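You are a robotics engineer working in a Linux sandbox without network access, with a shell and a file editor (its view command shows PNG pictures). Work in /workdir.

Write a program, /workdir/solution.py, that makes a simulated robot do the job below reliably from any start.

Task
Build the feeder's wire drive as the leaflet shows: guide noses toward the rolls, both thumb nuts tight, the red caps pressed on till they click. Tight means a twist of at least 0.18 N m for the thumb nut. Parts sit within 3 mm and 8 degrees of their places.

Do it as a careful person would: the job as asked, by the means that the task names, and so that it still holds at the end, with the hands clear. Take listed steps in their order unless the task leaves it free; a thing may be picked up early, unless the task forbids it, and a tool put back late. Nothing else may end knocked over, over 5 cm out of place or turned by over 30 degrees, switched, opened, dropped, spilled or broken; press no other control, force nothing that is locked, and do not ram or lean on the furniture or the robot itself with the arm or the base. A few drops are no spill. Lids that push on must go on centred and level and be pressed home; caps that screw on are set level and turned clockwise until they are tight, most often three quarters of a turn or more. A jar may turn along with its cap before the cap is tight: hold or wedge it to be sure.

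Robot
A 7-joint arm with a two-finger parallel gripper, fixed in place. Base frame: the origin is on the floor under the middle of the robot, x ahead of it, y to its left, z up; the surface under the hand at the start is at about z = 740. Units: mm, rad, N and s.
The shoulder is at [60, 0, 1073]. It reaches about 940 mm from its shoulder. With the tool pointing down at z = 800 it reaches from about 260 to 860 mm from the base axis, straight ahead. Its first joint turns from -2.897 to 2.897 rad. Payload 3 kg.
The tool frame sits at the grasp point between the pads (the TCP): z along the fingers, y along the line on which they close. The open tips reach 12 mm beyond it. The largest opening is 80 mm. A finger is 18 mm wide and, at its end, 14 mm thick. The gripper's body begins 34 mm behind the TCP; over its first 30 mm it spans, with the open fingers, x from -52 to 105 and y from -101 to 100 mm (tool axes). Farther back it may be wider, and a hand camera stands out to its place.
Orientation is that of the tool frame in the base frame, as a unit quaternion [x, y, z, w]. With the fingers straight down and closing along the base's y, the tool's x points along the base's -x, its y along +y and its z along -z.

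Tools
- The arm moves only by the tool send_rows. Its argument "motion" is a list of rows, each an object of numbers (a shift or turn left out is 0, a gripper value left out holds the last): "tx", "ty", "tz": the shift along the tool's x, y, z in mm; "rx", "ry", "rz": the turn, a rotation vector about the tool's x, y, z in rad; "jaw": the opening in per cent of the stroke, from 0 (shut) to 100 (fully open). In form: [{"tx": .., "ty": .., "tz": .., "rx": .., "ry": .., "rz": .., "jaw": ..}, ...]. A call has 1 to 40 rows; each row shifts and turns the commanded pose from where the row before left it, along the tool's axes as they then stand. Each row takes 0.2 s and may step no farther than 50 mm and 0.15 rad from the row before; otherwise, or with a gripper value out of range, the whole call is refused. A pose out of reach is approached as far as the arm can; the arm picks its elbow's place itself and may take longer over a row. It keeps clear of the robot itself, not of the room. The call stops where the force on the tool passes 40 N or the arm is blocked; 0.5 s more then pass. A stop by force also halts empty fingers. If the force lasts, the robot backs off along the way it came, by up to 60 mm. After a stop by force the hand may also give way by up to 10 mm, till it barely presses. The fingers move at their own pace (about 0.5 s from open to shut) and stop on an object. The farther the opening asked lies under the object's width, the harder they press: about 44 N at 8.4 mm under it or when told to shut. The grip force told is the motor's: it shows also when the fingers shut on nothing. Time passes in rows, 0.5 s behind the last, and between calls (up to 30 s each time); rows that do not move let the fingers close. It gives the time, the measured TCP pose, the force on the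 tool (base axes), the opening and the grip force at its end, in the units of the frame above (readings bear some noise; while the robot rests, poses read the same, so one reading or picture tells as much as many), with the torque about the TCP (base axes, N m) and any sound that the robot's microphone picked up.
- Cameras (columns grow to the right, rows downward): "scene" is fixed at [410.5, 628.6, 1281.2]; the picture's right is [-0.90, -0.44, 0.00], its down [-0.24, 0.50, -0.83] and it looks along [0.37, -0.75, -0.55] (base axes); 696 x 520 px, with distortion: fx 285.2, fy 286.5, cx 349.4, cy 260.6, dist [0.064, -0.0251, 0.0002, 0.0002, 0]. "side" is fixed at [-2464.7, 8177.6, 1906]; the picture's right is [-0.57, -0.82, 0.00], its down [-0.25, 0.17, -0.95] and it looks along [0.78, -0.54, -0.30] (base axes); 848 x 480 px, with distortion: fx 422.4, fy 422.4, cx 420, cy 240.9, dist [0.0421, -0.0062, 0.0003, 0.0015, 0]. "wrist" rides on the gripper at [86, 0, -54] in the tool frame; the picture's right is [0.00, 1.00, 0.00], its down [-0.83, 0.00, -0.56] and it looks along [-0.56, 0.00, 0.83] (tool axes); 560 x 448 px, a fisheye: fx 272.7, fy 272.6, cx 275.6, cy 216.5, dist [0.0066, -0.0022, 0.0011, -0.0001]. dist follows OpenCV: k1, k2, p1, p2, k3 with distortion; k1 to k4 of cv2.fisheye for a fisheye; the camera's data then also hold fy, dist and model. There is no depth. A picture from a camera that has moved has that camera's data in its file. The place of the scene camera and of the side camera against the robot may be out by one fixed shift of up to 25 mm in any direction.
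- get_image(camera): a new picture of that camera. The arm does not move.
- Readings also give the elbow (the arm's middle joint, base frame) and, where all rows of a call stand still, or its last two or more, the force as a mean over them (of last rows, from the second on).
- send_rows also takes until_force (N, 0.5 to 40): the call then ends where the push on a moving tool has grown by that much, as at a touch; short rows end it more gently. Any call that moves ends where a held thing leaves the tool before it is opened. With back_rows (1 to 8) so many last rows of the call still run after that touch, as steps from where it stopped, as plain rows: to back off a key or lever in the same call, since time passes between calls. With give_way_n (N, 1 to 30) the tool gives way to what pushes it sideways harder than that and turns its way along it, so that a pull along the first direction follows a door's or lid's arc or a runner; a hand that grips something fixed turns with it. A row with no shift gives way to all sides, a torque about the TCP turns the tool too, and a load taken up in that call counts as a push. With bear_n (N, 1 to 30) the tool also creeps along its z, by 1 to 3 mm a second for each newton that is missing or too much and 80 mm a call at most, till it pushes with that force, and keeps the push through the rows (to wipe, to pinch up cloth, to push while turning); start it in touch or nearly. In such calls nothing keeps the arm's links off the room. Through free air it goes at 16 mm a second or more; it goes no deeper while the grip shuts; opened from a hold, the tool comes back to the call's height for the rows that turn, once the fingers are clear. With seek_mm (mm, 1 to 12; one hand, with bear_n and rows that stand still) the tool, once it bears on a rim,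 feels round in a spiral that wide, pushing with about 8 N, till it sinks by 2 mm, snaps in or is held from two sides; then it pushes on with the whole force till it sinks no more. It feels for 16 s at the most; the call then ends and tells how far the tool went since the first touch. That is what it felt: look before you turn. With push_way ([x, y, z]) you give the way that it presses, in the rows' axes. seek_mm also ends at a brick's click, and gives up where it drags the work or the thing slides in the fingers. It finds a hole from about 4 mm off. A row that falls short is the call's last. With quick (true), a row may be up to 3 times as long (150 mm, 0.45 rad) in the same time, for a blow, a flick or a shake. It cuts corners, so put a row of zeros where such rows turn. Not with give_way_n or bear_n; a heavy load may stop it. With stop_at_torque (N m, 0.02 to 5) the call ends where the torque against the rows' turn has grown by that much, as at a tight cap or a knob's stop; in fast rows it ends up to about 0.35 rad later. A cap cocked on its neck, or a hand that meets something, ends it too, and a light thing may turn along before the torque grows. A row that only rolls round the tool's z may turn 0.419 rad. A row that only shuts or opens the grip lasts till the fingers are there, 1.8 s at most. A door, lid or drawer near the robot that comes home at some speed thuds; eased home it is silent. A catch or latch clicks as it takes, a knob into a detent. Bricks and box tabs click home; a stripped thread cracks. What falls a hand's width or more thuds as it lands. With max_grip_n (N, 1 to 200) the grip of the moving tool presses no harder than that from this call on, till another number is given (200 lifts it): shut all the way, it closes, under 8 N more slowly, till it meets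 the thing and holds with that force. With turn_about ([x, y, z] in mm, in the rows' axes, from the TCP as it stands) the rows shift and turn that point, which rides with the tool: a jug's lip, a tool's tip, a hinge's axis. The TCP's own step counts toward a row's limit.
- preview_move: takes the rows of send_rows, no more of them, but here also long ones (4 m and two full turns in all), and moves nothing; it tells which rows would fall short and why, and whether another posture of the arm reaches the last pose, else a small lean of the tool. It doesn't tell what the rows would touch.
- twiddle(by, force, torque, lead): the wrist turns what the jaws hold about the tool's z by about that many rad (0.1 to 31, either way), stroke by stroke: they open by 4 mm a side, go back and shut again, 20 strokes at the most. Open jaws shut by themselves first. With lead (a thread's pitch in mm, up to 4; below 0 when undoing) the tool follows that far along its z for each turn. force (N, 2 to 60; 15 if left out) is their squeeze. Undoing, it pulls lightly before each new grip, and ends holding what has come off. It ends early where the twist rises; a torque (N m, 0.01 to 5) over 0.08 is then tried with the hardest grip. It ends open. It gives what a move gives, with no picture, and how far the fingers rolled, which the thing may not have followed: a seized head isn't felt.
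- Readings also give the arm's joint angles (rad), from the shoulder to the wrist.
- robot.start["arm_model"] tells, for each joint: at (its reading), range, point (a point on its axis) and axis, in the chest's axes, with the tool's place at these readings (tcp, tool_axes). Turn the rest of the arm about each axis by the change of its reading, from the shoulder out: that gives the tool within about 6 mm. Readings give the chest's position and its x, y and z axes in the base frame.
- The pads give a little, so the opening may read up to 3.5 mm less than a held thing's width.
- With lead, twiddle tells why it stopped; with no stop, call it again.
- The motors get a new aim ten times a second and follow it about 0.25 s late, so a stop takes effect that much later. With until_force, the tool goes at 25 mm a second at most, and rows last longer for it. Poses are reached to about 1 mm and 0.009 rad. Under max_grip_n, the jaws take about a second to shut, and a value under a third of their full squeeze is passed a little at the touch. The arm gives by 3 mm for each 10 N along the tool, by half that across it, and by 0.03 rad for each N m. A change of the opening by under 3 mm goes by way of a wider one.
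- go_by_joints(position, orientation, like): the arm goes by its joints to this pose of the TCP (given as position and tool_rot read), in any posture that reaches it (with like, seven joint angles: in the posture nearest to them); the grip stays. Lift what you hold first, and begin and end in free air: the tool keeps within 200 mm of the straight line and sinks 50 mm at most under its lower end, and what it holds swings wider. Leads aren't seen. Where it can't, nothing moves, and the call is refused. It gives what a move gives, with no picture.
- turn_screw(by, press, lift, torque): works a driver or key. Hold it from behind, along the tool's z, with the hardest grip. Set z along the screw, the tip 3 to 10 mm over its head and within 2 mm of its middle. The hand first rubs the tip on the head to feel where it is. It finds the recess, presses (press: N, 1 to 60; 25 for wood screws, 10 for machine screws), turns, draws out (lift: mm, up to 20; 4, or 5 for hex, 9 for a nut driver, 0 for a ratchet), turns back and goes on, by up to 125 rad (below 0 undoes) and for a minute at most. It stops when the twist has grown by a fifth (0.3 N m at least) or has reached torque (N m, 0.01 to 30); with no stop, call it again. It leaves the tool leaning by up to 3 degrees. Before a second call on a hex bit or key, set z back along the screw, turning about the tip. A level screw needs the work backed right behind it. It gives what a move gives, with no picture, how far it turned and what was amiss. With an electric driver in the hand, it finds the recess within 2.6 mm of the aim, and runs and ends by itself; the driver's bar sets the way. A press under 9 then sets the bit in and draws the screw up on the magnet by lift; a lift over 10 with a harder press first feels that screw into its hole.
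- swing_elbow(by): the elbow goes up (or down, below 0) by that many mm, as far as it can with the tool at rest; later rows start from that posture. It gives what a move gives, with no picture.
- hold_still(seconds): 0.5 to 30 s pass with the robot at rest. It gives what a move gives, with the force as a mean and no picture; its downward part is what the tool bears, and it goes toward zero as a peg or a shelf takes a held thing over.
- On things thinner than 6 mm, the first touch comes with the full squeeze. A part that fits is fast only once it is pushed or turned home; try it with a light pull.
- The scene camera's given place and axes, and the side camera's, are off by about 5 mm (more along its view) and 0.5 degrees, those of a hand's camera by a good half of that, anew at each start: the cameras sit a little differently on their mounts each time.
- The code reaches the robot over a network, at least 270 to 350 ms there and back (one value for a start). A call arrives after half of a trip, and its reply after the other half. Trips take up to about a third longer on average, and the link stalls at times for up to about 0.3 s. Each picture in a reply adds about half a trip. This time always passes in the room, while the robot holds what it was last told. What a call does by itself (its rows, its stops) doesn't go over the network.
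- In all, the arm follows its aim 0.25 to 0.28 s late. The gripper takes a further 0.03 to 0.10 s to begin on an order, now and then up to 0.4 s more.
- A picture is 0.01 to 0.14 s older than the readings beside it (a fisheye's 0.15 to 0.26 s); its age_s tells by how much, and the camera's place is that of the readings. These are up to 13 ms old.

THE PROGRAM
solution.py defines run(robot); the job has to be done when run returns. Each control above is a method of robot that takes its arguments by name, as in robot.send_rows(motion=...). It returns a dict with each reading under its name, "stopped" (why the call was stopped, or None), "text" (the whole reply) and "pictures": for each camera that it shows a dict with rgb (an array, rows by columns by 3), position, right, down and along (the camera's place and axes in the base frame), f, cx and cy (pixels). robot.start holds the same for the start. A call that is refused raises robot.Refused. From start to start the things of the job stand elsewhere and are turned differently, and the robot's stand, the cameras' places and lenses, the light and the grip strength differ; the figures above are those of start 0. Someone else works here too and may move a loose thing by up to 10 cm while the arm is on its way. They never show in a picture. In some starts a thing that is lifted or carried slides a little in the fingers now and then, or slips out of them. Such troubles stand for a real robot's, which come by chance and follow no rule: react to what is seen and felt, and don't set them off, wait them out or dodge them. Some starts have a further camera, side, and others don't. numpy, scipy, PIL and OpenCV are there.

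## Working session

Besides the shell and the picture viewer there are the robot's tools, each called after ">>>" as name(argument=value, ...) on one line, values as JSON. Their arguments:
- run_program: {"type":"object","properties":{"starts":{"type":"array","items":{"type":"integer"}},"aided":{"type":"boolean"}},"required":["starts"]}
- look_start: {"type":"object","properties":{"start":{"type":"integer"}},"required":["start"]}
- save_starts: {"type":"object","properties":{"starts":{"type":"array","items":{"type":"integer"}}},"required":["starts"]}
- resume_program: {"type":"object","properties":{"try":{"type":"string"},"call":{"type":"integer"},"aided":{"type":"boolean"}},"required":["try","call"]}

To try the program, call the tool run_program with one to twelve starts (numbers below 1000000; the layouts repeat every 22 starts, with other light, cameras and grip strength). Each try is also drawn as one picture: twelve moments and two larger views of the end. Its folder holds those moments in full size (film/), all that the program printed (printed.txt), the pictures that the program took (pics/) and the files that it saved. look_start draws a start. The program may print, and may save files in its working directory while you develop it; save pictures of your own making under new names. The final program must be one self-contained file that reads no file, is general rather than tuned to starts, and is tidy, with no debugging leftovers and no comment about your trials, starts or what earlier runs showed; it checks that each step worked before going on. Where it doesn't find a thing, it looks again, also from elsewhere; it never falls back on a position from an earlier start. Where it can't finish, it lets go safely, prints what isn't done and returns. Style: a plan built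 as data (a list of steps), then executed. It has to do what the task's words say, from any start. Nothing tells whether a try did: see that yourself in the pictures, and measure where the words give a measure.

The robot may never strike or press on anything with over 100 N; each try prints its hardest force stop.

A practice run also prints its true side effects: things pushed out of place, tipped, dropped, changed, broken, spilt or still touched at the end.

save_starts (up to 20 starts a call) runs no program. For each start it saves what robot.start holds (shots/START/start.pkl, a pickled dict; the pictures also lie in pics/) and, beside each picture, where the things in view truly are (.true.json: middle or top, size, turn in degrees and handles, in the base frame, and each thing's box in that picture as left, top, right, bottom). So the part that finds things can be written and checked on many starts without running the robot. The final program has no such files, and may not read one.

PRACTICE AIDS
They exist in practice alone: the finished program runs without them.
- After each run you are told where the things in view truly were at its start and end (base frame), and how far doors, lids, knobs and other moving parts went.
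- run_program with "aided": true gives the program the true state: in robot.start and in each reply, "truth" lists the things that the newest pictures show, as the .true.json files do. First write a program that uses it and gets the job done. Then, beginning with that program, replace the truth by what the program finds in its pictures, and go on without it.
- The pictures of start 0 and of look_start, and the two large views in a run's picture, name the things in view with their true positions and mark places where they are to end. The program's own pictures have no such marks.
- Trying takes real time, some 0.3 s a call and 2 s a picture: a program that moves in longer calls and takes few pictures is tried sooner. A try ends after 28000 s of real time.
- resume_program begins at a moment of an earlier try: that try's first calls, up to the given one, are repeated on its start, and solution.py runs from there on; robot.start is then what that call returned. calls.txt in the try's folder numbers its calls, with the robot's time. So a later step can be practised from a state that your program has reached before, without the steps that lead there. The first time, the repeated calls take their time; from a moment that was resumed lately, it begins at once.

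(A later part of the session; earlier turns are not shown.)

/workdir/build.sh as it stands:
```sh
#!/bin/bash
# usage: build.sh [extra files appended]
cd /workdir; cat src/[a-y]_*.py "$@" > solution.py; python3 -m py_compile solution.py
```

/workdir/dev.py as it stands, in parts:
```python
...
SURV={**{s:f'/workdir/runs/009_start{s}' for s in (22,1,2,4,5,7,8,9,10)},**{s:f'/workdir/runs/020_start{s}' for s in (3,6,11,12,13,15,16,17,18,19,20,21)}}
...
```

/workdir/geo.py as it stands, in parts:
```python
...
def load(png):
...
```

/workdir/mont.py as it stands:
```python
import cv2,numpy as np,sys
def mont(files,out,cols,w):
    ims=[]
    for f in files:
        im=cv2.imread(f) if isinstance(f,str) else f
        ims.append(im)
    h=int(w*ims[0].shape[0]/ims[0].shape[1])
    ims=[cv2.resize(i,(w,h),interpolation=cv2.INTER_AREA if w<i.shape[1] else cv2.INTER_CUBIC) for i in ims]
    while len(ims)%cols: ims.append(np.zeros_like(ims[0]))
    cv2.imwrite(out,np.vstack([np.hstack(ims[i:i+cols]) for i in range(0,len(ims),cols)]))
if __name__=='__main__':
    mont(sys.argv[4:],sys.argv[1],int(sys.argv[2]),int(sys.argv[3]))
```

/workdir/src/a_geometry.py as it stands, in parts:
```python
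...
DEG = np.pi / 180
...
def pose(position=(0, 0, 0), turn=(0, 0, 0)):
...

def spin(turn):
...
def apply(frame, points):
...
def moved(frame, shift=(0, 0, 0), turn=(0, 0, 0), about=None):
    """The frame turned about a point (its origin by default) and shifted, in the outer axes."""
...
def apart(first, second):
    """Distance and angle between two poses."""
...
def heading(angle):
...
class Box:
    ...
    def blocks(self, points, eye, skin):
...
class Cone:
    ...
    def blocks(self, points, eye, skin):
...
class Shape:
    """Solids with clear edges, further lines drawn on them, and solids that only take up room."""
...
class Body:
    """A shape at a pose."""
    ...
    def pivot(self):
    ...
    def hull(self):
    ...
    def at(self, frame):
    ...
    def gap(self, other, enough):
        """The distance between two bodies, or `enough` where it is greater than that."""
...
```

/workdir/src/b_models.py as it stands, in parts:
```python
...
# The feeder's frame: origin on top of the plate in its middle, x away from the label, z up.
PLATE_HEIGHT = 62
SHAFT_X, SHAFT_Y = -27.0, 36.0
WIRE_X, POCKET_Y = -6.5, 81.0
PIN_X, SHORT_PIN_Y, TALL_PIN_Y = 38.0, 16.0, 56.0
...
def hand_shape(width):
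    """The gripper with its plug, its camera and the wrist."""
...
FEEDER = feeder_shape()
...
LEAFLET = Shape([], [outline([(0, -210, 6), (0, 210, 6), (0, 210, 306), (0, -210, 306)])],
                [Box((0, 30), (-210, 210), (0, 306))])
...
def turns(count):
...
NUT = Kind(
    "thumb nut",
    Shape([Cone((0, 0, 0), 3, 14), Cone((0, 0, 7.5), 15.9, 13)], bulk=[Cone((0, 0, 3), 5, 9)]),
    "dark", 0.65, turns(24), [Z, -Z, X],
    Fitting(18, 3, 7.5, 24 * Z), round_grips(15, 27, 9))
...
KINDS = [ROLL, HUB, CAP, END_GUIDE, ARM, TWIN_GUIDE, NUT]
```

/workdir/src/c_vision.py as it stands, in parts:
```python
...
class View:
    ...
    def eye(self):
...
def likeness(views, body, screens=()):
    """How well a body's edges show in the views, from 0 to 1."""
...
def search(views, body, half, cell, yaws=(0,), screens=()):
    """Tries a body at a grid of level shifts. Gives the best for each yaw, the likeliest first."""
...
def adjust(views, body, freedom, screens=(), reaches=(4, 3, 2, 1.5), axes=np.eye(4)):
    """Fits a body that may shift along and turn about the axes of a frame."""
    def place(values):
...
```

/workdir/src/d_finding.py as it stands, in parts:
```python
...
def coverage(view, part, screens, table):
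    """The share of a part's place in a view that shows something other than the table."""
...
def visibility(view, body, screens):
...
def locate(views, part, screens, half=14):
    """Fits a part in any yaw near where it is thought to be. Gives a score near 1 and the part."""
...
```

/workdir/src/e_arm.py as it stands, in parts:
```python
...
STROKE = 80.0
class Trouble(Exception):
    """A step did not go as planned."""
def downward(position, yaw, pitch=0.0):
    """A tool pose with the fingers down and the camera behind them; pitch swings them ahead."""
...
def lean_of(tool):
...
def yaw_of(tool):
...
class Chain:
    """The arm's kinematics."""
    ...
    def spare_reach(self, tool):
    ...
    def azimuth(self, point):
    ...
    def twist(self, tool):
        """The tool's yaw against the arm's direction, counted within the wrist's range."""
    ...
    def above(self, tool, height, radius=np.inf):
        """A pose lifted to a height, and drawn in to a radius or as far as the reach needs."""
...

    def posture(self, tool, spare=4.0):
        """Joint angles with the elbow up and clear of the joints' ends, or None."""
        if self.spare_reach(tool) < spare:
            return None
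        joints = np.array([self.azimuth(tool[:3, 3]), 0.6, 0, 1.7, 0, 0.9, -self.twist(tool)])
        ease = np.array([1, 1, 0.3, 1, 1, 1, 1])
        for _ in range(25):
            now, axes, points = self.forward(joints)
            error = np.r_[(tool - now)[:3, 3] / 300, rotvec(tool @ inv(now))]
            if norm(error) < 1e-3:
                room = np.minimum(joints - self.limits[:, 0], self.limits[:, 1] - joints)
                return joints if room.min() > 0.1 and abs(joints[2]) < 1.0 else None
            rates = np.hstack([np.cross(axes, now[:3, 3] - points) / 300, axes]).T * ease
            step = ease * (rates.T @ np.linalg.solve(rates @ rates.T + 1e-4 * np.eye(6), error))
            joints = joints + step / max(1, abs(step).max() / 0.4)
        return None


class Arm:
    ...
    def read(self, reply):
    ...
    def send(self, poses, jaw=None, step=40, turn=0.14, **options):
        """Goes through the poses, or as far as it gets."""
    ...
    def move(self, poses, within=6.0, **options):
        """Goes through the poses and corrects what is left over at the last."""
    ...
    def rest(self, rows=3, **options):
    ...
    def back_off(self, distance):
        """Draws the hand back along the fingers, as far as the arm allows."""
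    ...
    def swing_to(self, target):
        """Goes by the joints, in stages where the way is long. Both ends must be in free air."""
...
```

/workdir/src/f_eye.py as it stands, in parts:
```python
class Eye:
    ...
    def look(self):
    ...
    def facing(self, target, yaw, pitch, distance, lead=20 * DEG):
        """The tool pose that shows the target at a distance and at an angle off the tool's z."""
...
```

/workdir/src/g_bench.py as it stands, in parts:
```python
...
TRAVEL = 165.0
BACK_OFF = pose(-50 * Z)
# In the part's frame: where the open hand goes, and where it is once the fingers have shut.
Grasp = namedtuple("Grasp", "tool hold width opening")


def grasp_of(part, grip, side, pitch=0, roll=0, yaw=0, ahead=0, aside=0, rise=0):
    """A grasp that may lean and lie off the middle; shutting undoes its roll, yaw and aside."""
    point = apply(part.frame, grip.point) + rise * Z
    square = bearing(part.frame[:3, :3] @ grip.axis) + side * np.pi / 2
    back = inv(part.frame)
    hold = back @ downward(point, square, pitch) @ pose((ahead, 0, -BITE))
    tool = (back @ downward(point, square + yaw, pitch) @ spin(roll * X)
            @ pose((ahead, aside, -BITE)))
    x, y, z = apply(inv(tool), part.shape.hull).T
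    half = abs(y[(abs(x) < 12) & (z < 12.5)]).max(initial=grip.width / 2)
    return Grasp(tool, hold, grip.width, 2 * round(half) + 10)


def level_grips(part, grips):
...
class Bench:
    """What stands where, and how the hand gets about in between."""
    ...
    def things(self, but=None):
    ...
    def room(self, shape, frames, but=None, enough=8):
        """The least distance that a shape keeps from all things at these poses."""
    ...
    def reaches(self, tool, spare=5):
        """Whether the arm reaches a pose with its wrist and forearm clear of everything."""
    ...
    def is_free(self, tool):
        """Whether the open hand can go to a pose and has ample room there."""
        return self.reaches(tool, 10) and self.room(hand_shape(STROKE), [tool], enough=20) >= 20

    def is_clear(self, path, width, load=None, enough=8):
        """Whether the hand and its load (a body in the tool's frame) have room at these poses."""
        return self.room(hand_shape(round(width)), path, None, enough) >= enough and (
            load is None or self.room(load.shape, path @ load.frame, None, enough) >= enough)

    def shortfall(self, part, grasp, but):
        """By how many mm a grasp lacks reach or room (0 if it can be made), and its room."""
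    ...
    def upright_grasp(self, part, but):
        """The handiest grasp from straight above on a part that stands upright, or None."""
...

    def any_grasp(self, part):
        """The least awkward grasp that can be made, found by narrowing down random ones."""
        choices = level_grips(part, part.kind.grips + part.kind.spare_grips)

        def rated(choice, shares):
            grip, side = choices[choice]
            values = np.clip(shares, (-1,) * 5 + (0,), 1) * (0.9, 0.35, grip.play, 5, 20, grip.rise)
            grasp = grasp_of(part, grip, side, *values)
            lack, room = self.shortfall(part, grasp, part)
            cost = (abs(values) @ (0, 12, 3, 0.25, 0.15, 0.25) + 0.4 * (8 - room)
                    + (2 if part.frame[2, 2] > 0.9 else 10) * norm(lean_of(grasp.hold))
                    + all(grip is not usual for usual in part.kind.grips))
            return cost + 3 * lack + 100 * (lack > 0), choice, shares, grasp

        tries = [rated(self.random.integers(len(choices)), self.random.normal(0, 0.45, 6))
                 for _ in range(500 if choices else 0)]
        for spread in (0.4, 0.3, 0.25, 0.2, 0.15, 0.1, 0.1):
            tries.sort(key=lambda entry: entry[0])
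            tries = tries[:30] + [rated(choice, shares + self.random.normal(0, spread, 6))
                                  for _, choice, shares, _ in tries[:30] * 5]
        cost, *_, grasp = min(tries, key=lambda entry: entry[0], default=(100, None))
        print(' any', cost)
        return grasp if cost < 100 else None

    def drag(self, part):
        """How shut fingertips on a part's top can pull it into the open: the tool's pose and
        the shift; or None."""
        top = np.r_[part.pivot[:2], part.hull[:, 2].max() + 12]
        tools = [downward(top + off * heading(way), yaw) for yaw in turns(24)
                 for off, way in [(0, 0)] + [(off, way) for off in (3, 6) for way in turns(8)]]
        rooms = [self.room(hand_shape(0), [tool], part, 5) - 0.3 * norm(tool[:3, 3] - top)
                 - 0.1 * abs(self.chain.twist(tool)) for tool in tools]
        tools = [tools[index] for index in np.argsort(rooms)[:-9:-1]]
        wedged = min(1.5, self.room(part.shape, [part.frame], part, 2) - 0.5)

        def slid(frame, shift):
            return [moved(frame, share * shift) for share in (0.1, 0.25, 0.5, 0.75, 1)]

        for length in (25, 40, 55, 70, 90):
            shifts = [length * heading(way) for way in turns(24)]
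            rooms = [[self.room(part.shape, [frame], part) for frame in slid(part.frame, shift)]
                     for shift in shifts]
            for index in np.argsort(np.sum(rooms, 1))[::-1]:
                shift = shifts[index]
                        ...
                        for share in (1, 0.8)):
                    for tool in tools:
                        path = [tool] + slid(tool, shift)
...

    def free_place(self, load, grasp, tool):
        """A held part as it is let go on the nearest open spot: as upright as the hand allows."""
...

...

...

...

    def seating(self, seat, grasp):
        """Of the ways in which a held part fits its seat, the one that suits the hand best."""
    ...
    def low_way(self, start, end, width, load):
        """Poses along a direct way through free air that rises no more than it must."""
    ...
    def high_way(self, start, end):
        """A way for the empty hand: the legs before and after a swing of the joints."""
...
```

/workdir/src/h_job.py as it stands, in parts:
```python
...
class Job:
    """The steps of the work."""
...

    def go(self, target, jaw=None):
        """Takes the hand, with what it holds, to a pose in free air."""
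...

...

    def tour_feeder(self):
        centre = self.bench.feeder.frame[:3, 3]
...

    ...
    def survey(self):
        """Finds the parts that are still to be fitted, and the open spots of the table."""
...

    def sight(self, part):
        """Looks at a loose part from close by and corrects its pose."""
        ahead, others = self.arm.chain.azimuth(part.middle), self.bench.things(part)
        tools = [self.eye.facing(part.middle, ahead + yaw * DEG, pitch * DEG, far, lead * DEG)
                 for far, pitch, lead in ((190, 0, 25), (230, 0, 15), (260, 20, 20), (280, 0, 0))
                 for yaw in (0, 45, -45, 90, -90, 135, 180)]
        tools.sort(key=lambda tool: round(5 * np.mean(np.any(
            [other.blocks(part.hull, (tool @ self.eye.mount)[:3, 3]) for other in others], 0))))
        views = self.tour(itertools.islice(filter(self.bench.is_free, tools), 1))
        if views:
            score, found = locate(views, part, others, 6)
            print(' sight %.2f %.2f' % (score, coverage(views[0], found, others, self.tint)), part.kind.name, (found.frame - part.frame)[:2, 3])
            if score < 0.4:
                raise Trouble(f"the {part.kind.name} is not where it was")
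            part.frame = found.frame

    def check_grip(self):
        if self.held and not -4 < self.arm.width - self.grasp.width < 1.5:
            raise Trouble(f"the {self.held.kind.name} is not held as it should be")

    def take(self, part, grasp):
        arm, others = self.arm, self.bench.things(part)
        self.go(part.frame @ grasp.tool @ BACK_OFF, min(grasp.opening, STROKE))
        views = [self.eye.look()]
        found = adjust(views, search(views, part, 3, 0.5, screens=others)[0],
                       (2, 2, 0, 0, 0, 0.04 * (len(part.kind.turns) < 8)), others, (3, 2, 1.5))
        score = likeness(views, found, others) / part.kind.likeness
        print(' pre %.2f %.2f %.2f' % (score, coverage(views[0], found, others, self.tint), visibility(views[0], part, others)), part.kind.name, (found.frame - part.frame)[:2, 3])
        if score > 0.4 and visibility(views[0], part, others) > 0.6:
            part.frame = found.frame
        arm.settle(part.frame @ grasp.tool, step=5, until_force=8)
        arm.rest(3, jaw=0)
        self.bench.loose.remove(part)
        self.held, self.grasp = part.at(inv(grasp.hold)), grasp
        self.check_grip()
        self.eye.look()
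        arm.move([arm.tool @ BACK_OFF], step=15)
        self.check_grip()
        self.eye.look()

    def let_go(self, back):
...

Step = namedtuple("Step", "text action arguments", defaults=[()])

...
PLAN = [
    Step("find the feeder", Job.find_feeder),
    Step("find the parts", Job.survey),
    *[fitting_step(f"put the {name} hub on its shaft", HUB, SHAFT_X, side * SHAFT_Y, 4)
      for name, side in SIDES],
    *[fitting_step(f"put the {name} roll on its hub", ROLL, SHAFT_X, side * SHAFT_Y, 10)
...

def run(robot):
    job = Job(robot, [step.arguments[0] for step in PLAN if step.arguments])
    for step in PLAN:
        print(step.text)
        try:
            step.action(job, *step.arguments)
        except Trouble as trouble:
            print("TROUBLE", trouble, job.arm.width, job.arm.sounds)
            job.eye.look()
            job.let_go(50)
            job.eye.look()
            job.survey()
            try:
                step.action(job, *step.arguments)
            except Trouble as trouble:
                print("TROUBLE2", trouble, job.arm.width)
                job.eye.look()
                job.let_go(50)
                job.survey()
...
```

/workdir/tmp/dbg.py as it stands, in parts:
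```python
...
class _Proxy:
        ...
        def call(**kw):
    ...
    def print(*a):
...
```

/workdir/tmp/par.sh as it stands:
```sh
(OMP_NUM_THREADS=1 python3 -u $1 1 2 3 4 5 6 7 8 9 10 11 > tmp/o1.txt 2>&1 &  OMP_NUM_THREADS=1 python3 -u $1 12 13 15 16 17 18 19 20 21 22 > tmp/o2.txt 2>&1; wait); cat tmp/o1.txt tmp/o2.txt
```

```bash
cd /workdir && cat > tmp/t.py <<'E'
exec(open('/workdir/dev.py').read())
from scipy.optimize import minimize
import sys
KN={k.name:k for k in KINDS}
chain=Chain(pickle.load(open('shots/0/start.pkl','rb'))); rows={}
for st,xy in ((15,(80,29)),(17,(84,20))):
    F,L,P=pickle.load(open(f'tmp/world_{st}.pkl','rb')); F[2,3]=802; b=Bench(chain,Body(FEEDER,F)); b.fixed.append(Body(LEAFLET,L)); b.loose=[Body(KN[k].shape,fr,KN[k]) for k,fr in P]; t0=time.time()
    p=min(b.loose,key=lambda p:norm((inv(F)@p.frame)[:2,3]-xy)); b.loose=[p]; res=[]
    def f(x,g,s,show=0):
        v=np.clip(x,(-1,)*5+(0,),1)*(.9,.35,g.play,5,20,g.rise); G=grasp_of(p,g,s,*v); t=p.frame@G.tool; h=hand_shape(min(80,G.opening))
        m=[b.room(h,[t],p),chain.spare_reach(t)-2,chain.spare_reach(t@BACK_OFF)-2,apply(t,h.hull)[:,2].min()-739,86-G.opening]
        if show: return np.round(m,1),round(yaw_of(inv(F)@t)/DEG),(v/[DEG,DEG,DEG,1,1,1]).round(),[round(float(min(Body(Shape([s]),t).gap(o,20) for o in b.fixed))) for s in h.solids]
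        return -min(m)
    for g,s in level_grips(p,p.kind.grips):
        x0=np.array([0,0,0,0,0,.9]); r=minimize(f,x0,(g,s),method='Nelder-Mead',options=dict(maxfev=300,initial_simplex=np.vstack([x0,x0+np.diag([.2,.4,.5,.8,.1,-.3])]))); res.append((r.fun,f(r.x,g,s,1)))
    for r in sorted(res,key=lambda e:e[0])[:4]: print(st,*r[1])
E
time python3 tmp/t.py
```

```text
15 [ 3.3  3.9  4.1  4.  32. ] -3 [-4.  6.  8. -5.  3.  6.] [5, 5, 6, 17, 9, 3, 4, 20, 20, 18, 20, 3, 10, 3, 20]
15 [ 0.4  1.1  0.4  7.2 34. ] 6 [-7.  1.  2. -5.  2.  6.] [2, 0, 9, 19, 8, 2, 0, 20, 18, 12, 20, 5, 9, 6, 20]
15 [-1.5 -0.  -1.5  3.4 32. ] 174 [ 5. -7.  5.  5.  2.  6.] [4, 4, 9, 16, 20, 20, 20, 3, -1, 1, -1, 20, 20, 20, 20]
15 [-2.   4.6  4.9  1.2 32. ] -152 [ 3. 10. -6.  5.  3.  6.] [-2, -2, 4, 7, 19, 6, -2, 5, -1, -1, -1, 20, 20, 20, 20]
17 [ 0.  17.5 17.1  0.  36. ] -1 [-3. 13.  4. -0.  1.  6.] [7, 5, 1, 15, 1, 0, 6, 20, 20, 16, 20, 4, 6, 0, 19]
17 [-0.1  9.   7.6 -0.1 36. ] -176 [  5. -12.  -6.   5.  -1.   6.] [11, 6, 0, 17, 20, 20, 19, 1, 0, 5, 0, 20, 20, 18, 20]
17 [-0.3  9.5  8.2 -0.3 34. ] -177 [  5. -12.   8.   5.  -2.   6.] [11, 7, 2, 17, 20, 20, 19, 1, 0, 5, 0, 20, 20, 19, 20]
17 [-0.8  2.3 -0.7 -0.8 34. ] -149 [ 6. 10. -8.  5.  2.  4.] [-1, 0, 5, 9, 20, 7, -1, 2, 1, 1, 2, 20, 20, 20, 20]
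real	1m6.118s
user	1m5.441s
sys	0m0.120s
```

```bash
cd /workdir && python3 - <<'E'
p='src/e_arm.py'; s=open(p).read()
s=s.replace('''    def posture(self''','''    def leaned(self, tool):
        """A pose leaned about the fingertips as far as the reach needs."""
        lack = max(0, 10 - self.spare_reach(tool))
        axis = np.cross(heading(self.azimuth(tool[:3, 3])), Z)
        return moved(tool, turn=lack / self.wrist_back * axis, about=apply(tool, TIP * Z))

    def posture(self''')
open(p,'w').write(s)
p='src/b_models.py'; s=open(p).read()
s=s.replace("PLATE_HEIGHT = 62\n","PLATE_HEIGHT = 62\nTIP = 12.0\n")
open(p,'w').write(s)
p='src/g_bench.py'; s=open(p).read()
a=s.index('    def drag(self'); b=s.index('    def free_place')
s=s[:a]+'''    def is_open(self, part, but):
        """Whether a part can be taken with no more than a lean of the hand."""
        return any(not self.shortfall(part, grasp_of(part, grip, side, pitch, rise=3), but)[0]
                   for pitch in (0, 0.25, -0.25)
                   for grip, side in level_grips(part, part.kind.grips[::2]))

    def drag(self, part):
        """How shut fingertips on a part's top can pull it into the open: the tool's poses and
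        the part's shift; or None."""
        top = np.r_[part.pivot[:2], part.hull[:, 2].max() + TIP]
        offsets = [0 * X] + [off * heading(way) for off in (3, 7) for way in turns(8)]
        tools = [downward(top + offset, yaw) for yaw in turns(24) for offset in offsets]
        tools.sort(key=lambda tool: 0.3 * norm(tool[:3, 3] - top)
                   - self.room(hand_shape(0), [self.chain.leaned(tool)], part, 5))
        wedged = min(1.5, self.room(part.shape, [part.frame], part, 2) - 0.5)
        for length in range(30, 190, 25):
            lines = [np.linspace(0 * X, length * heading(way), length // 8) for way in turns(48)]
            rooms = [[self.room(part.shape, [moved(part.frame, shift)], part) for shift in line]
                     for line in lines]
            for room, line in sorted(zip(rooms, lines), key=lambda entry: -sum(entry[0])):
                if min(room) > wedged and all(
                        self.is_open(part.at(moved(part.frame, end)), part) for end in line[-2:]):
                    for tool in tools[:12]:
                        path = [self.chain.leaned(moved(tool, shift)) for shift in line]
                        if (self.is_clear(path, 0, enough=1.5, but=part)
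                                and self.reaches(path[0] @ BACK_OFF) and self.reaches(path[-1])):
                            return path, line[-1]
        return None

'''+s[b:]
s=s.replace("def is_clear(self, path, width, load=None, enough=8):","def is_clear(self, path, width, load=None, enough=8, but=None):")
s=s.replace('''        return self.room(hand_shape(round(width)), path, None, enough) >= enough and (
            load is None or self.room(load.shape, path @ load.frame, None, enough) >= enough)
''','''        bodies = [Body(hand_shape(round(width)), np.eye(4))] + [load] * bool(load)
        return all(self.room(body.shape, [tool @ body.frame], but, enough) >= enough
                   for tool in path for body in bodies)
''').replace("self.room(hand_shape(STROKE), [tool], enough=20) >= 20","self.is_clear([tool], STROKE, enough=20)")
open(p,'w').write(s)
E
sed -i 's/d and (.*/d and ((inv(F)@d[0][0])[:3,3],yaw_of(inv(F)@d[0][0])\/DEG,d[1]@F[:3,:3],norm(lean_of(d[0][-1]))\/DEG))/' tmp/plantest.py; python3 tmp/plantest.py
```

```text
3 8s roll hub -155.9839744041724 [('end guide', array([142., -37.]))] (array([ 78.36,   3.83, -30.2 ]), np.float64(0.016025595827577618), array([43.63, 33.49,  0.  ]), np.float64(7.016709298527859e-15))
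4 10s end guide 96.88181668264451 [('keeper cap', array([146.,  49.]))] None
15 22s drive roll 123.8868041171866 [] None
17 21s drive roll 84.0863704868483 [] None
7 10s drive roll -97.15433564877964 [('roll hub', array([109.,  97.]))] (array([100.99,  24.92, -36.  ]), np.float64(179.84566435122036), array([55.  , -0.15,  0.  ]), np.float64(7.016709298527859e-15))
```

```bash
cd /workdir && python3 - <<'E'
p='src/g_bench.py'; s=open(p).read()
s=s.replace("level_grips(part, part.kind.grips[::2]))","level_grips(part, part.kind.grips + part.kind.spare_grips))")
s=s.replace("for tool in tools[:12]:","print('open',line[-1]@self.feeder.frame[:3,:3],end='')\n                    for tool in tools[:60]:")
open(p,'w').write(s)
E
python3 tmp/plantest.py | cut -c1-900
```

```text
open [50.81 21.06  0.  ]open [47.62 27.51  0.  ]open [43.63 33.49  0.  ]3 10s roll hub -155.9839744041724 [('end guide', array([142., -37.]))] (array([ 78.36,   3.83, -30.2 ]), np.float64(0.016025595827577618), array([43.63, 33.49,  0.  ]), np.float64(7.016709298527859e-15))
open [53.16 14.13  0.  ]4 3s end guide 96.88181668264451 [('keeper cap', array([146.,  49.]))] (array([ 77.68,   1.96, -24.3 ]), np.float64(-0.1181833173554849), array([53.16, 14.13,  0.  ]), np.float64(7.016709298527859e-15))
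open [ 73.85 -30.76   0.  ]open [  0.31 155.     0.  ]15 30s drive roll 123.8868041171866 [] None
open [69.22 40.1   0.  ]open [63.39 48.8   0.  ]open [56.48 56.65  0.  ]open [ 49.57 120.18   0.  ]open [ 33.46 125.62   0.  ]open [ 39.89 149.78   0.  ]open [ 20.  153.7   0. ]open [ -0.23 155.     0.  ]open [ 23.23 178.5    0.  ]open [ -0.27 180.     0.  ]17 29s drive roll 84.0863704868483 [] None
open [30.   -0.08  0.  ]7 2s drive roll -97.15433564877964 [('roll hub', array([109.,  97.]))] (array([100.99,  24.92, -36.  ]), np.float64(179.84566435122036), array([30.  , -0.08,  0.  ]), np.float64(7.016709298527859e-15))
```

```bash
cd /workdir && cat > tmp/t.py <<'E'
exec(open('/workdir/dev.py').read())
KN={k.name:k for k in KINDS}
chain=Chain(pickle.load(open('shots/0/start.pkl','rb'))); rows={}
for st,xy,e in ((15,(80,29),(10,155)),(17,(84,20),(33,125))):
    F,L,P=pickle.load(open(f'tmp/world_{st}.pkl','rb')); F[2,3]=802; b=Bench(chain,Body(FEEDER,F)); b.fixed.append(Body(LEAFLET,L)); b.loose=[Body(KN[k].shape,fr,KN[k]) for k,fr in P]; t0=time.time()
    p=min(b.loose,key=lambda p:norm((inv(F)@p.frame)[:2,3]-xy)); print([(q.kind.name,(inv(F)@q.frame)[:2,3].round()) for q in b.loose if 0<norm(q.middle-p.middle)<190])
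    for sh in np.linspace(0,1,6):
        t=chain.leaned(F@downward((xy[0]+7+sh*e[0],xy[1]+sh*e[1],-36),np.pi)); print((inv(F)@t)[:2,3].round(),round(norm(lean_of(t))/DEG),b.reaches(t),round(chain.twist(t),2),[round(float(min(Body(Shape([s]),t).gap(o,20) for o in b.things(p)))) for s in hand_shape(0).solids])
E
python3 tmp/t.py; grep -n "plug\|rear" tmp/probe.py | head; cat runs/008_start0/printed.txt | cut -c1-110 | head -50
```

```text
[('roll hub', array([ 37., 187.])), ('thumb nut', array([142., 164.])), ('keeper cap', array([-79.,  13.]))]
[87. 29.] 0 True 2.85 [7, 5, 14, 15, 20, 17, 14, 20, 17, 14, -5, 20, 20, 20, 20]
[89. 60.] 0 True 2.82 [9, 7, 14, 17, 20, 19, 16, 20, 19, 16, -5, 20, 20, 20, 20]
[91. 91.] 2 True 2.78 [10, 8, 12, 16, 20, 20, 17, 20, 20, 17, 7, 20, 20, 20, 20]
[ 92. 122.] 6 True 2.74 [9, 7, 8, 12, 20, 20, 20, 20, 20, 16, 3, 20, 20, 20, 20]
[ 93. 152.] 9 True 2.71 [8, 5, 2, 9, 20, 20, 20, 20, 20, 20, 20, 20, 20, 20, 20]
[ 94. 183.] 14 True 2.68 [8, 4, -2, 15, 20, 20, 20, 20, 20, 20, 20, 20, 20, 20, 20]
[('drive roll', array([-85.,  -4.])), ('twin guide', array([ 111., -148.]))]
[91. 20.] 0 True 2.93 [10, 9, 15, 19, 20, 20, 19, 20, 18, 16, -3, 20, 20, 20, 20]
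[98. 45.] 0 True 2.9 [10, 13, 18, 20, 20, 20, 20, 20, 20, 20, 4, 20, 20, 20, 20]
[104.  70.] 0 True 2.87 [11, 14, 20, 20, 20, 20, 20, 20, 20, 20, 8, 20, 20, 19, 20]
[110.  95.] 3 True 2.84 [20, 20, 20, 20, 20, 20, 20, 20, 20, 20, 6, 20, 20, 20, 20]
[116. 120.] 7 True 2.81 [20, 20, 20, 20, 20, 20, 20, 20, 20, 20, 1, 20, 20, 20, 20]
[122. 144.] 11 True 2.79 [20, 20, 20, 20, 20, 20, 20, 20, 20, 20, 12, 20, 20, 20, 20]
time: 10.3
position: [623.1, 0.8, 768.0]
tool_rot: [0.0, 1.0, -0.001, 0.001]
force: [0.9, 0.3, 0.2]
wrist_torque: [-0.02, -0.01, -0.01]
gripper_width: 69.9
finger_force: 0.0
joint angles: [0.126, 0.586, -0.112, 2.136, 0.145, 0.424, -0.099]
elbow: [300.9, 23.3, 1290.7]
joints allow a turn about the tool's z of: [2.793, -4.363]
chest position: [0.0, 0.1, 1073.0]
chest axes: [[1.0, 0.0, 0.0], [0.0, 1.0, 0.0], [0.0, 0.0, 1.0]]
stopped in row 20: the force on the tool changed by as much as was asked; the commanded pose now lies on the r
back -74 0 edge at tool [-12.1  -0.9 -34. ] [0.9 0.3 0.2] False
back -78 0 edge at tool [-15.6  -0.4 -34.4] [ 0.1 -0.3  0.1] False
back -80 0 edge at tool [-18.1   0.9 -36.9] [-1.1 -0.3  0.6] False
back -82 0 edge at tool [-20.4   0.8 -44.8] [ 0.8 -0.8 -0.5] False
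back -84 0 edge at tool [-21.7  -0.6 -44.9] [-0.2 -0.2 -0.1] False
back -86 0 edge at tool [-23.7   0.4 -44.8] [-0.9  0.3  0.7] False
back -89 0 edge at tool [-26.8   0.1 -44.9] [0.2 0.1 1. ] False
back -94 0 edge at tool [-31.4   0.6 -44.4] [-0.2  1.2  0.3] False
back -107 0 edge at tool [-44.5  -1.2 -44.8] [-0.5  0.8  0.7] False
back -116 0 edge at tool [-53.7   0.4 -48.2] [ 0.2 -0.7  0.2] True
cam -78 0 edge at tool [ 15.2  -1.  -34.5] [-7.1 -0.9 10.7] False
cam -82 0 edge at tool [ 20.1   0.2 -47.3] [ 0.8 -0.1  0.4] True
cam -86 0 edge at tool [ 23.3   0.6 -45.7] [ 0.  -0.4  0. ] False
cam -90 0 edge at tool [ 28.1  -0.4 -42.9] [1.1 0.3 0.8] False
cam -102 0 edge at tool [ 40.3   0.4 -41.4] [0.3 0.1 0.1] False
cam -122 0 edge at tool [ 59.2  -1.2 -48.2] [-0.3  0.5 -0.3] True
cam -137 0 edge at tool [ 74.5  -2.  -48.2] [-0.5  0.1 -0.8] True
cam -152 0 edge at tool [ 90.    0.2 -48.8] [0.  0.3 0.4] True
cam -162 0 edge at tool [ 99.9   0.1 -47.1] [ 0.9 -0.6 -0.1] True
cam -170 0 edge at tool [107.3   0.4 -31.9] [ 0.3 -0.7  0. ] False
Traceback (most recent call last):
  File "solution.py", line 607, in run
    a.move(a.route(a.aim,downward(F+[*pts[0],60],yaw*DEG),900),jaw=jaw); a.straighten()
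                                      ~~~^^^
IndexError: list index out of range
```

```bash
cd /workdir && python3 - <<'E'
p='src/g_bench.py'; s=open(p).read()
s=s.replace("""        offsets = [0 * X] + [off * heading(way) for off in (3, 7) for way in turns(8)]
        tools = [downward(top + offset, yaw) for yaw in turns(24) for offset in offsets]
        tools.sort(key=lambda tool: 0.3 * norm(tool[:3, 3] - top)
                   - self.room(hand_shape(0), [self.chain.leaned(tool)], part, 5))
""","""        offsets = [0 * X] + [share * part.kind.grips[0].width * heading(way)
                             for share in (0.2, 0.43) for way in turns(8)]
        tools = [downward(top + offset, yaw) for offset in offsets for yaw in turns(24)]
        tools = [tool for tool in tools
                 if self.is_clear([self.chain.leaned(tool)], 0, enough=3, but=part)]
""").replace("for tool in tools[:60]:","for tool in tools:")
open(p,'w').write(s)
E
python3 tmp/plantest.py | cut -c1-700
```

```text
open [50.81 21.06  0.  ]open [47.62 27.51  0.  ]open [43.63 33.49  0.  ]3 12s roll hub -155.9839744041724 [('end guide', array([142., -37.]))] (array([ 85.05,   3.52, -30.2 ]), np.float64(0.016025595827577618), array([43.63, 33.49,  0.  ]), np.float64(7.016709298527859e-15))
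open [53.16 14.13  0.  ]4 4s end guide 96.88181668264451 [('keeper cap', array([146.,  49.]))] (array([ 75.55,  -0.16, -24.3 ]), np.float64(-0.1181833173554849), array([53.16, 14.13,  0.  ]), np.float64(7.016709298527859e-15))
open [ 73.85 -30.76   0.  ]open [  0.31 155.     0.  ]15 34s drive roll 123.8868041171866 [] None
open [69.22 40.1   0.  ]open [63.39 48.8   0.  ]open [56.48 56.65  0.  ]open [ 49.57 120.18   0.  ]open [ 33.46 125.62   0.  ]17 25s drive roll 84.0863704868483 [] (array([101.4,  19.8, -36. ]), np.float64(-179.91362951315173), array([ 33.46, 125.62,   0.  ]), np.float64(13.726339267858027))
open [30.   -0.08  0.  ]7 2s drive roll -97.15433564877964 [('roll hub', array([109.,  97.]))] (array([101.99,  24.91, -36.  ]), np.float64(179.84566435122036), array([30.  , -0.08,  0.  ]), np.float64(7.016709298527859e-15))
```

```bash
cd /workdir && python3 - <<'E'
p='src/g_bench.py'; s=open(p).read()
a=s.index('    def any_grasp'); b=s.index('    def is_open')
s=s[:a]+'''    def any_grasp(self, part):
        """The least awkward grasp, found by trial and error, and how awkward it is."""
        def rated(choice, shares):
            grip, shares = choice[0], np.clip(shares, (-1,) * 5 + (0,), 1)
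            values = shares * (0.9, 0.35, grip.play, 5, 20, grip.rise)
            grasp = grasp_of(part, *choice, *values)
            lack, room = self.shortfall(part, grasp, part)
            cost = (abs(values) @ (0, 12, 3, 0.25, 0.15, 0.25) + 0.4 * (8 - room)
                    + (2 if stands(part) else 10) * norm(lean_of(grasp.hold))
                    + all(grip is not usual for usual in part.kind.grips))
            return Trial(cost + 20 * lack + IMPOSSIBLE * (lack > 0), choice, shares, grasp)

        def cheapest(trials, count):
            return sorted(trials, key=lambda trial: trial.cost)[:count]

        def improved(trial, rounds, spread):
            for _ in range(rounds):
                step = self.random.normal(0, spread, 6) * self.random.integers(2, size=6)
                trial, = cheapest([trial, rated(trial.choice, trial.shares + step)], 1)
            return trial

        trials = [cheapest([rated(choice, (pitch, 0, 0, 0, 0, 1))
                            for pitch in (-0.8, -0.55, -0.28, 0, 0.28, 0.55, 0.8)], 1)[0]
                  for choice in level_grips(part, part.kind.grips + part.kind.spare_grips)]
        for count, rounds, spread in ((16, 20, 0.4), (6, 60, 0.25), (2, 150, 0.12)):
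            trials = [improved(trial, rounds, spread) for trial in cheapest(trials, count)]
        return cheapest(trials + [Trial(IMPOSSIBLE)], 1)[0]

'''+s[b:]
s=s.replace('''def grasp_of(''','''Trial = namedtuple("Trial", "cost choice shares grasp", defaults=[None] * 3)
IMPOSSIBLE = 100


def stands(part):
    return part.frame[2, 2] > 0.999


def grasp_of(''').replace('opening")\n\n\nTrial','opening")\nTrial')
s=s.replace("""        return any(not self.shortfall(part, grasp_of(part, grip, side, pitch, rise=3), but)[0]
                   for pitch in (0, 0.25, -0.25)
                   for grip, side in level_grips(part, part.kind.grips + part.kind.spare_grips))
""","""        choices = level_grips(part, part.kind.grips + part.kind.spare_grips)
        grasps = (grasp_of(part, grip, side, pitch, rise=grip.rise)
                  for pitch in (0, 0.25, -0.25) for grip, side in choices)
        return any(not self.shortfall(part, grasp, but)[0] for grasp in grasps)
""")
s=s.replace("range(30, 190, 25)","(22, 35, 50, 70, 100, 130, 160)").replace("length // 8)","length // 6 + 2)")
s=s.replace("print('open',line[-1]@self.feeder.frame[:3,:3],end='')\n                    ","")
open(p,'w').write(s)
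E
cat > tmp/plantest.py <<'E'
exec(open('/workdir/dev.py').read())
import sys
KN={k.name:k for k in KINDS}
chain=Chain(pickle.load(open('shots/0/start.pkl','rb')))
for st in [int(a) for a in sys.argv[1:]] or sorted(SURV):
    F,L,P=pickle.load(open(f'tmp/world_{st}.pkl','rb')); F[2,3]=802; b=Bench(chain,Body(FEEDER,F)); b.fixed.append(Body(LEAFLET,L)); b.loose=[Body(KN[k].shape,fr,KN[k]) for k,fr in P]; t0=time.time(); msg=[]; n=0
    for p in b.loose:
        if b.upright_grasp(p,p): continue
        t=b.any_grasp(p); r=inv(F)@p.frame; n+=1
        if t.cost>4:
            msg.append(f"{p.kind.name[-4:]}({r[0,3]:.0f},{r[1,3]:.0f}) {t.cost:.1f}"+(f" w{t.choice[0].width} {(t.shares*10).round().astype(int).tolist()}".replace(', ',',') if t.grasp else ''))
            if t.cost>6: d=b.drag(p); msg[-1]+=f' drag {d and (d[1]@F[:3,:3])[:2].round()}'
    print(st,n,'%.0fs'%(time.time()-t0),'; '.join(msg),flush=True)
E
mv src/h_job.py tmp/h_job_old.py; bash tmp/par.sh tmp/plantest.py
```

```text
1 4 28s 
2 6 38s roll(94,-84) 5.9 w40 [2,2,-3,10,-1,9]
3 7 70s  hub(78,-3) 100.0 drag [17. 30.]
4 3 34s uide(76,-0) 100.0 drag [21. 28.]
5 4 36s 
6 6 57s 
7 3 29s roll(94,25) 4.9 w40 [-5,0,10,-8,0,7]
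8 5 50s 
9 5 46s 
10 4 42s 
11 5 49s  hub(96,13) 5.2 w22 [-3,-4,-10,-7,0,4]
12 4 35s 
13 4 30s 
15 6 55s roll(80,29) 100.0 drag [20.  8.]
16 4 31s roll(120,81) 6.4 w40 [-2,0,10,9,6,5] drag [22. -0.]; uide(117,-38) 100.0 drag [22. -0.]
17 3 50s roll(84,20) 100.0 drag [21. 28.]
18 8 84s  cap(72,53) 4.4 w18 [5,-4,1,0,0,7]
19 3 35s 
20 6 60s 
21 3 39s 
22 3 36s 
```

```bash
cd /workdir && python3 - <<'E'
s=open('tmp/h_job_old.py').read()
a=s.index('    def go(self'); b=s.index('    def tour_feeder')
s=s[:a]+'''    def glide(self, target, jaw=None, **options):
        """Takes the hand, with what it holds, to a pose by a low and direct way."""
        arm = self.arm
        start = arm.tool @ BACK_OFF if self.held and arm.tool[2, 3] < self.bench.table + 50 else arm.tool
        way = self.bench.low_way(start, target, max(arm.width, jaw or 0), self.held)
        arm.move(way, jaw=jaw, **options)
        self.check_grip()

    def tour(self, tools):
        """Takes a picture from each of the poses that the hand can go to."""
        arm, views = self.arm, []
        for tool in filter(self.bench.is_free, tools):
            before, after = self.bench.high_way(arm.tool, tool)
            if apart(arm.tool, before[-1])[0] > 3:
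                arm.move(before)
            arm.swing_to(after[0])
            if arm.width < STROKE - 3 or apart(arm.tool, tool)[0] > 3:
                arm.move(after, jaw=STROKE)
            views.append(self.eye.look())
        return views

'''+s[b:]
a=s.index('    def sight(self')
s=s[:a]+'''    def sight(self, part):
        """Looks at a loose part from close by and corrects its pose."""
        ahead, others = self.arm.chain.azimuth(part.middle), self.bench.things(part)
        tools = [self.eye.facing(part.middle, ahead + yaw * DEG, pitch * DEG, far, lead * DEG)
                 for far, pitch, lead in ((190, 0, 25), (230, 0, 15), (260, 20, 20), (280, 0, 0))
                 for yaw in (0, 45, -45, 90, -90, 135, 180)]
        tools.sort(key=lambda tool: round(5 * np.mean(np.any(
            [other.blocks(part.hull, (tool @ self.eye.mount)[:3, 3]) for other in others], 0))))
        views = self.tour(itertools.islice(filter(self.bench.is_free, tools), 1))
        if views:
            score, found = locate(views, part, others, 10)
            print(' sight %.2f %.2f' % (score, coverage(views[0], found, others, self.tint)), part.kind.name, (found.frame - part.frame)[:2, 3])
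            if score + 0.3 * coverage(views[0], found, others, self.tint) < 0.65:
                raise Trouble(f"the {part.kind.name} is not where it was")
            part.frame = found.frame

    def check_grip(self):
        if self.held and abs(self.arm.width - self.grasp.width) > 3.5:
            raise Trouble(f"the {self.held.kind.name} has slipped")

    def take(self, part, grasp):
        arm, others = self.arm, self.bench.things(part)
        self.glide(part.frame @ grasp.tool @ BACK_OFF, min(grasp.opening, STROKE))
        views = [self.eye.look()]
        found = adjust(views, search(views, part, 3, 0.5, screens=others)[0],
                       (2, 2, 0, 0, 0, 0.04 * (len(part.kind.turns) < 8)), others, (3, 2, 1.5))
        score = likeness(views, found, others) / part.kind.likeness
        print(' pre %.2f %.2f' % (score, visibility(views[0], part, others)), (found.frame - part.frame)[:2, 3])
        if score > 0.4 and visibility(views[0], part, others) > 0.6:
            part.frame = found.frame
        arm.move([part.frame @ grasp.tool], 0.8, step=5, until_force=8)
        self.shut_on(part, grasp)
        self.bench.loose.remove(part)

    def shut_on(self, part, grasp):
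        arm = self.arm
        arm.rest(jaw=0)
        if abs(arm.width - grasp.width) > 3:
            arm.rest(jaw=grasp.opening)
            raise Trouble(f"the fingers missed the {part.kind.name}")
        off = (inv(part.frame @ grasp.tool) @ arm.tool)[:3, 3] * (1, 0, 1)
        self.grasp = grasp._replace(hold=grasp.hold @ pose(off))
        self.held = part.at(inv(self.grasp.hold))

    def let_go(self, back):
        """Opens the fingers a little and draws them back."""
        self.arm.rest(jaw=self.arm.width + 8)
        self.held = None
        self.arm.back_off(back)

    def put_down(self):
        part = self.bench.free_place(self.held, self.grasp, self.arm.tool)
        tool = part.frame @ self.grasp.hold
        self.glide(moved(tool, 14 * Z))
        self.arm.send([moved(tool, -3 * Z)], step=2.5, until_force=4)
        self.check_grip()
        self.let_go(50)
        self.bench.loose.append(part)
        return part

    def drag(self, part, path, shift):
        arm = self.arm
        self.glide(path[0] @ BACK_OFF, 0)
        arm.move([moved(path[0], 4 * Z)], 0.8, step=5, until_force=8)
        arm.send([moved(path[0], -4 * Z)], step=2, until_force=4)
        print(' drag touch', (arm.tool - path[0])[:3, 3], shift)
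        if not arm.stopped:
            raise Trouble(f"the {part.kind.name} is not where it was")
        arm.rest(bear_n=4)
        rise = (arm.tool - path[0])[2, 3] * Z
        arm.send([moved(tool, rise) for tool in path[1:]], step=3, bear_n=4)
        print(' drag end', (arm.tool - path[-1])[:3, 3], arm.stopped)
        part.frame = moved(part.frame, shift + (arm.tool - path[-1])[:3, 3] * (1, 1, 0))
        arm.back_off(50)

    def bring_out(self, part):
        """Does one thing that makes a part easier to take; gives the part as it then stands."""
        bench = self.bench
        trial = bench.any_grasp(part)
        print(' bring out', trial.cost, trial.shares)
        drag = trial.cost > 5.5 and stands(part) and bench.drag(part)
        if drag:
            self.drag(part, *drag)
            return part
        if trial.grasp:
            self.take(part, trial.grasp)
            return self.put_down()
        for other in sorted(bench.loose, key=lambda other: norm(other.middle - part.middle))[1:4]:
            grasp = norm(other.middle - part.middle) < 140 and bench.any_grasp(other).grasp
            if grasp:
                self.sight(other)
                self.take(other, grasp)
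                self.put_down()
                return part
        raise Trouble(f"the hand has no room at the {part.kind.name}")

    def fetch(self, kind):
        """Takes a part of this kind from straight above."""
        bench = self.bench
        parts = [part for part in bench.loose if part.kind is kind]
        if not parts:
            raise Trouble(f"no {kind.name} was found")
        part = max(parts, key=lambda part: bool(bench.upright_grasp(part, part)))
        for _ in range(6):
            self.sight(part)
            grasp = bench.upright_grasp(part, part)
            if grasp:
                return self.take(part, grasp)
            part = self.bring_out(part)
        raise Trouble(f"the {kind.name} could not be brought into the open")

    def insert(self, seat):
        """Leads the held part down into its seat, feeling for it where it meets a rim."""
        arm, fitting, tool = self.arm, seat.kind.fitting, seat.frame @ self.grasp.hold

        def height():
            return (arm.tool - tool)[2, 3]

        for turn in (0, 0.06, -0.06):
            path = [moved(tool, up * Z, turn * Z) for up in (fitting.clear, fitting.lowest)]
            if apart(arm.tool, path[0])[0] > 1.2:
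                arm.move([moved(arm.tool, (fitting.clear - height()) * Z), path[0]], 1.2)
            arm.send(path, step=2.5, until_force=8)
            self.check_grip()
            print(' down', (inv(seat.frame) @ arm.tool @ inv(self.grasp.hold))[:3, 3])
            if height() < fitting.entered:
                return
            arm.rest(12, bear_n=10, seek_mm=5)
            print(' seek', (inv(seat.frame) @ arm.tool @ inv(self.grasp.hold))[:3, 3], arm.stopped)
            self.check_grip()
            if height() < fitting.entered + 3 * ("it sank" in str(arm.stopped)):
                return
        raise Trouble(f"the {seat.kind.name} did not go in")

    def press(self, seat):
        """Presses a part home with the fingertips; gives how far it stands above its place."""
        arm, fitting = self.arm, seat.kind.fitting
        tool = downward(apply(seat.frame, fitting.top) + TIP * Z, yaw_of(arm.tool))
        clear = moved(tool, (arm.tool - tool)[2, 3] * Z)
        arm.move([clear] * 3, 1.5, jaw=fitting.straddle)
        for force in fitting.presses:
            arm.send([clear, moved(tool, -(4 + 0.6 * force) * Z)], step=2.5, until_force=force)
            height = (arm.tool - tool)[2, 3]
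            print(' press %.1f' % height, force, arm.sounds)
            arm.back_off((clear - arm.tool)[2, 3])
            if height < -2.5 or self.clicked():
                break
        return height

    def clicked(self):
        return [sound for sound in self.arm.sounds if sound in ("snap", "pop")][-1:] == ["snap"]

    def fit_part(self, kind, place):
        arm = self.arm
        self.fetch(kind)
        grasp = self.grasp
        seat = self.bench.seating(Body(kind.shape, self.bench.feeder.frame @ place, kind), grasp)
        self.glide(moved(seat.frame @ grasp.hold, kind.fitting.clear * Z))
        arm.sounds.clear()
        for _ in range(3):
            self.insert(seat)
            if kind is NUT:
                self.screw_on(seat)
            self.let_go(28)
            height = self.press(seat)
            if abs(height) < 2.5:
                self.bench.fixed.append(seat)
                self.wanted.remove(kind)
                return
            if height < 0:
                break
            stuck = seat.at(moved(seat.frame, height * Z))
            arm.rest(jaw=grasp.opening)
            arm.move([stuck.frame @ grasp.tool], 1, step=5, until_force=8)
            self.shut_on(stuck, grasp._replace(hold=grasp.tool))
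        raise Trouble(f"the {kind.name} does not sit in its place")

    def screw_on(self, seat):
        arm = self.arm
        centred = moved(arm.tool, (seat.frame @ self.grasp.hold - arm.tool)[:3, 3] * (0.5, 0.5, 0))
        arm.send([centred @ spin(0.6 * Z)], bear_n=5)
        for _ in range(5):
            arm.call("twiddle", by=20, force=15, torque=0.3, lead=1)
            print(' twiddle', (inv(self.bench.feeder.frame) @ arm.tool)[:3, 3], arm.stopped)
            if arm.stopped:
                break
        arm.rest(jaw=0)
        start = arm.tool
        arm.send([arm.tool @ spin(0.7 * Z)], turn=0.03, stop_at_torque=0.3)
        print(' tight', np.array(apart(start, arm.tool))*100, arm.stopped)

    def recover(self):
        """Brings the hand into free air, and puts down what it holds."""
        if self.held and self.arm.width < 4:
            self.held = None
        if self.bench and self.arm.tool[2, 3] < self.bench.table + TRAVEL - 10:
            self.arm.back_off(50)
        if self.held:
            self.put_down()


# -------------------------------------------------------------------------------------- plan

'''+s[s.index('Step = namedtuple'):s.index('def run(')]+'''def run(robot):
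    job = Job(robot, [step.arguments[0] for step in PLAN if step.arguments])
    for step in PLAN:
        print(step.text)
        for attempt in range(4):
            try:
                if attempt:
                    job.recover()
                    job.survey()
                step.action(job, *step.arguments)
                break
            except Trouble as trouble:
                print("TROUBLE", trouble, job.arm.width)
        else:
            print("Not done", step.text)
            break
    job.arm.move([moved(job.arm.tool, 100 * Z)])
'''
open('src/h_job.py','w').write(s)
p='src/b_models.py'; t=open(p).read()
E
grep -n "wanted" src/*.py | head; ./build.sh tmp/dbg.py
```

```text
src/d_finding.py:137:def find_parts(views, grid, shares, screens, wanted):
src/d_finding.py:138:    """Finds the wanted kinds of parts where a map of the paints shows their colours."""
src/d_finding.py:141:        count, found = sum(other is kind for other in wanted), []
src/h_job.py:18:    def __init__(self, robot, wanted):
src/h_job.py:19:        self.robot, self.wanted = robot, wanted
src/h_job.py:91:        bench.loose = find_parts(views, grid, shares, bench.fixed, self.wanted)
src/h_job.py:94:        print('survey', len(bench.loose), 'of', len(self.wanted), len(bench.spots))
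src/h_job.py:263:                self.wanted.remove(kind)
```

```bash
cd /workdir && python3 - <<'E'
p='src/h_job.py'; s=open(p).read()
s=s.replace("if self.held and arm.tool[2, 3] < self.bench.table + 50 else arm.tool","if self.held else arm.tool")
s=s.replace("""        if self.bench and self.arm.tool[2, 3] < self.bench.table + TRAVEL - 10:
            self.arm.back_off(50)
        if self.held:
            self.put_down()
""","""        if self.held:
            self.put_down()
        elif self.bench and self.arm.tool[2, 3] < self.bench.table + TRAVEL - 10:
            self.arm.back_off(50)
""")
open(p,'w').write(s)
E
./build.sh tmp/dbg.py
```

```text
(no output)
```

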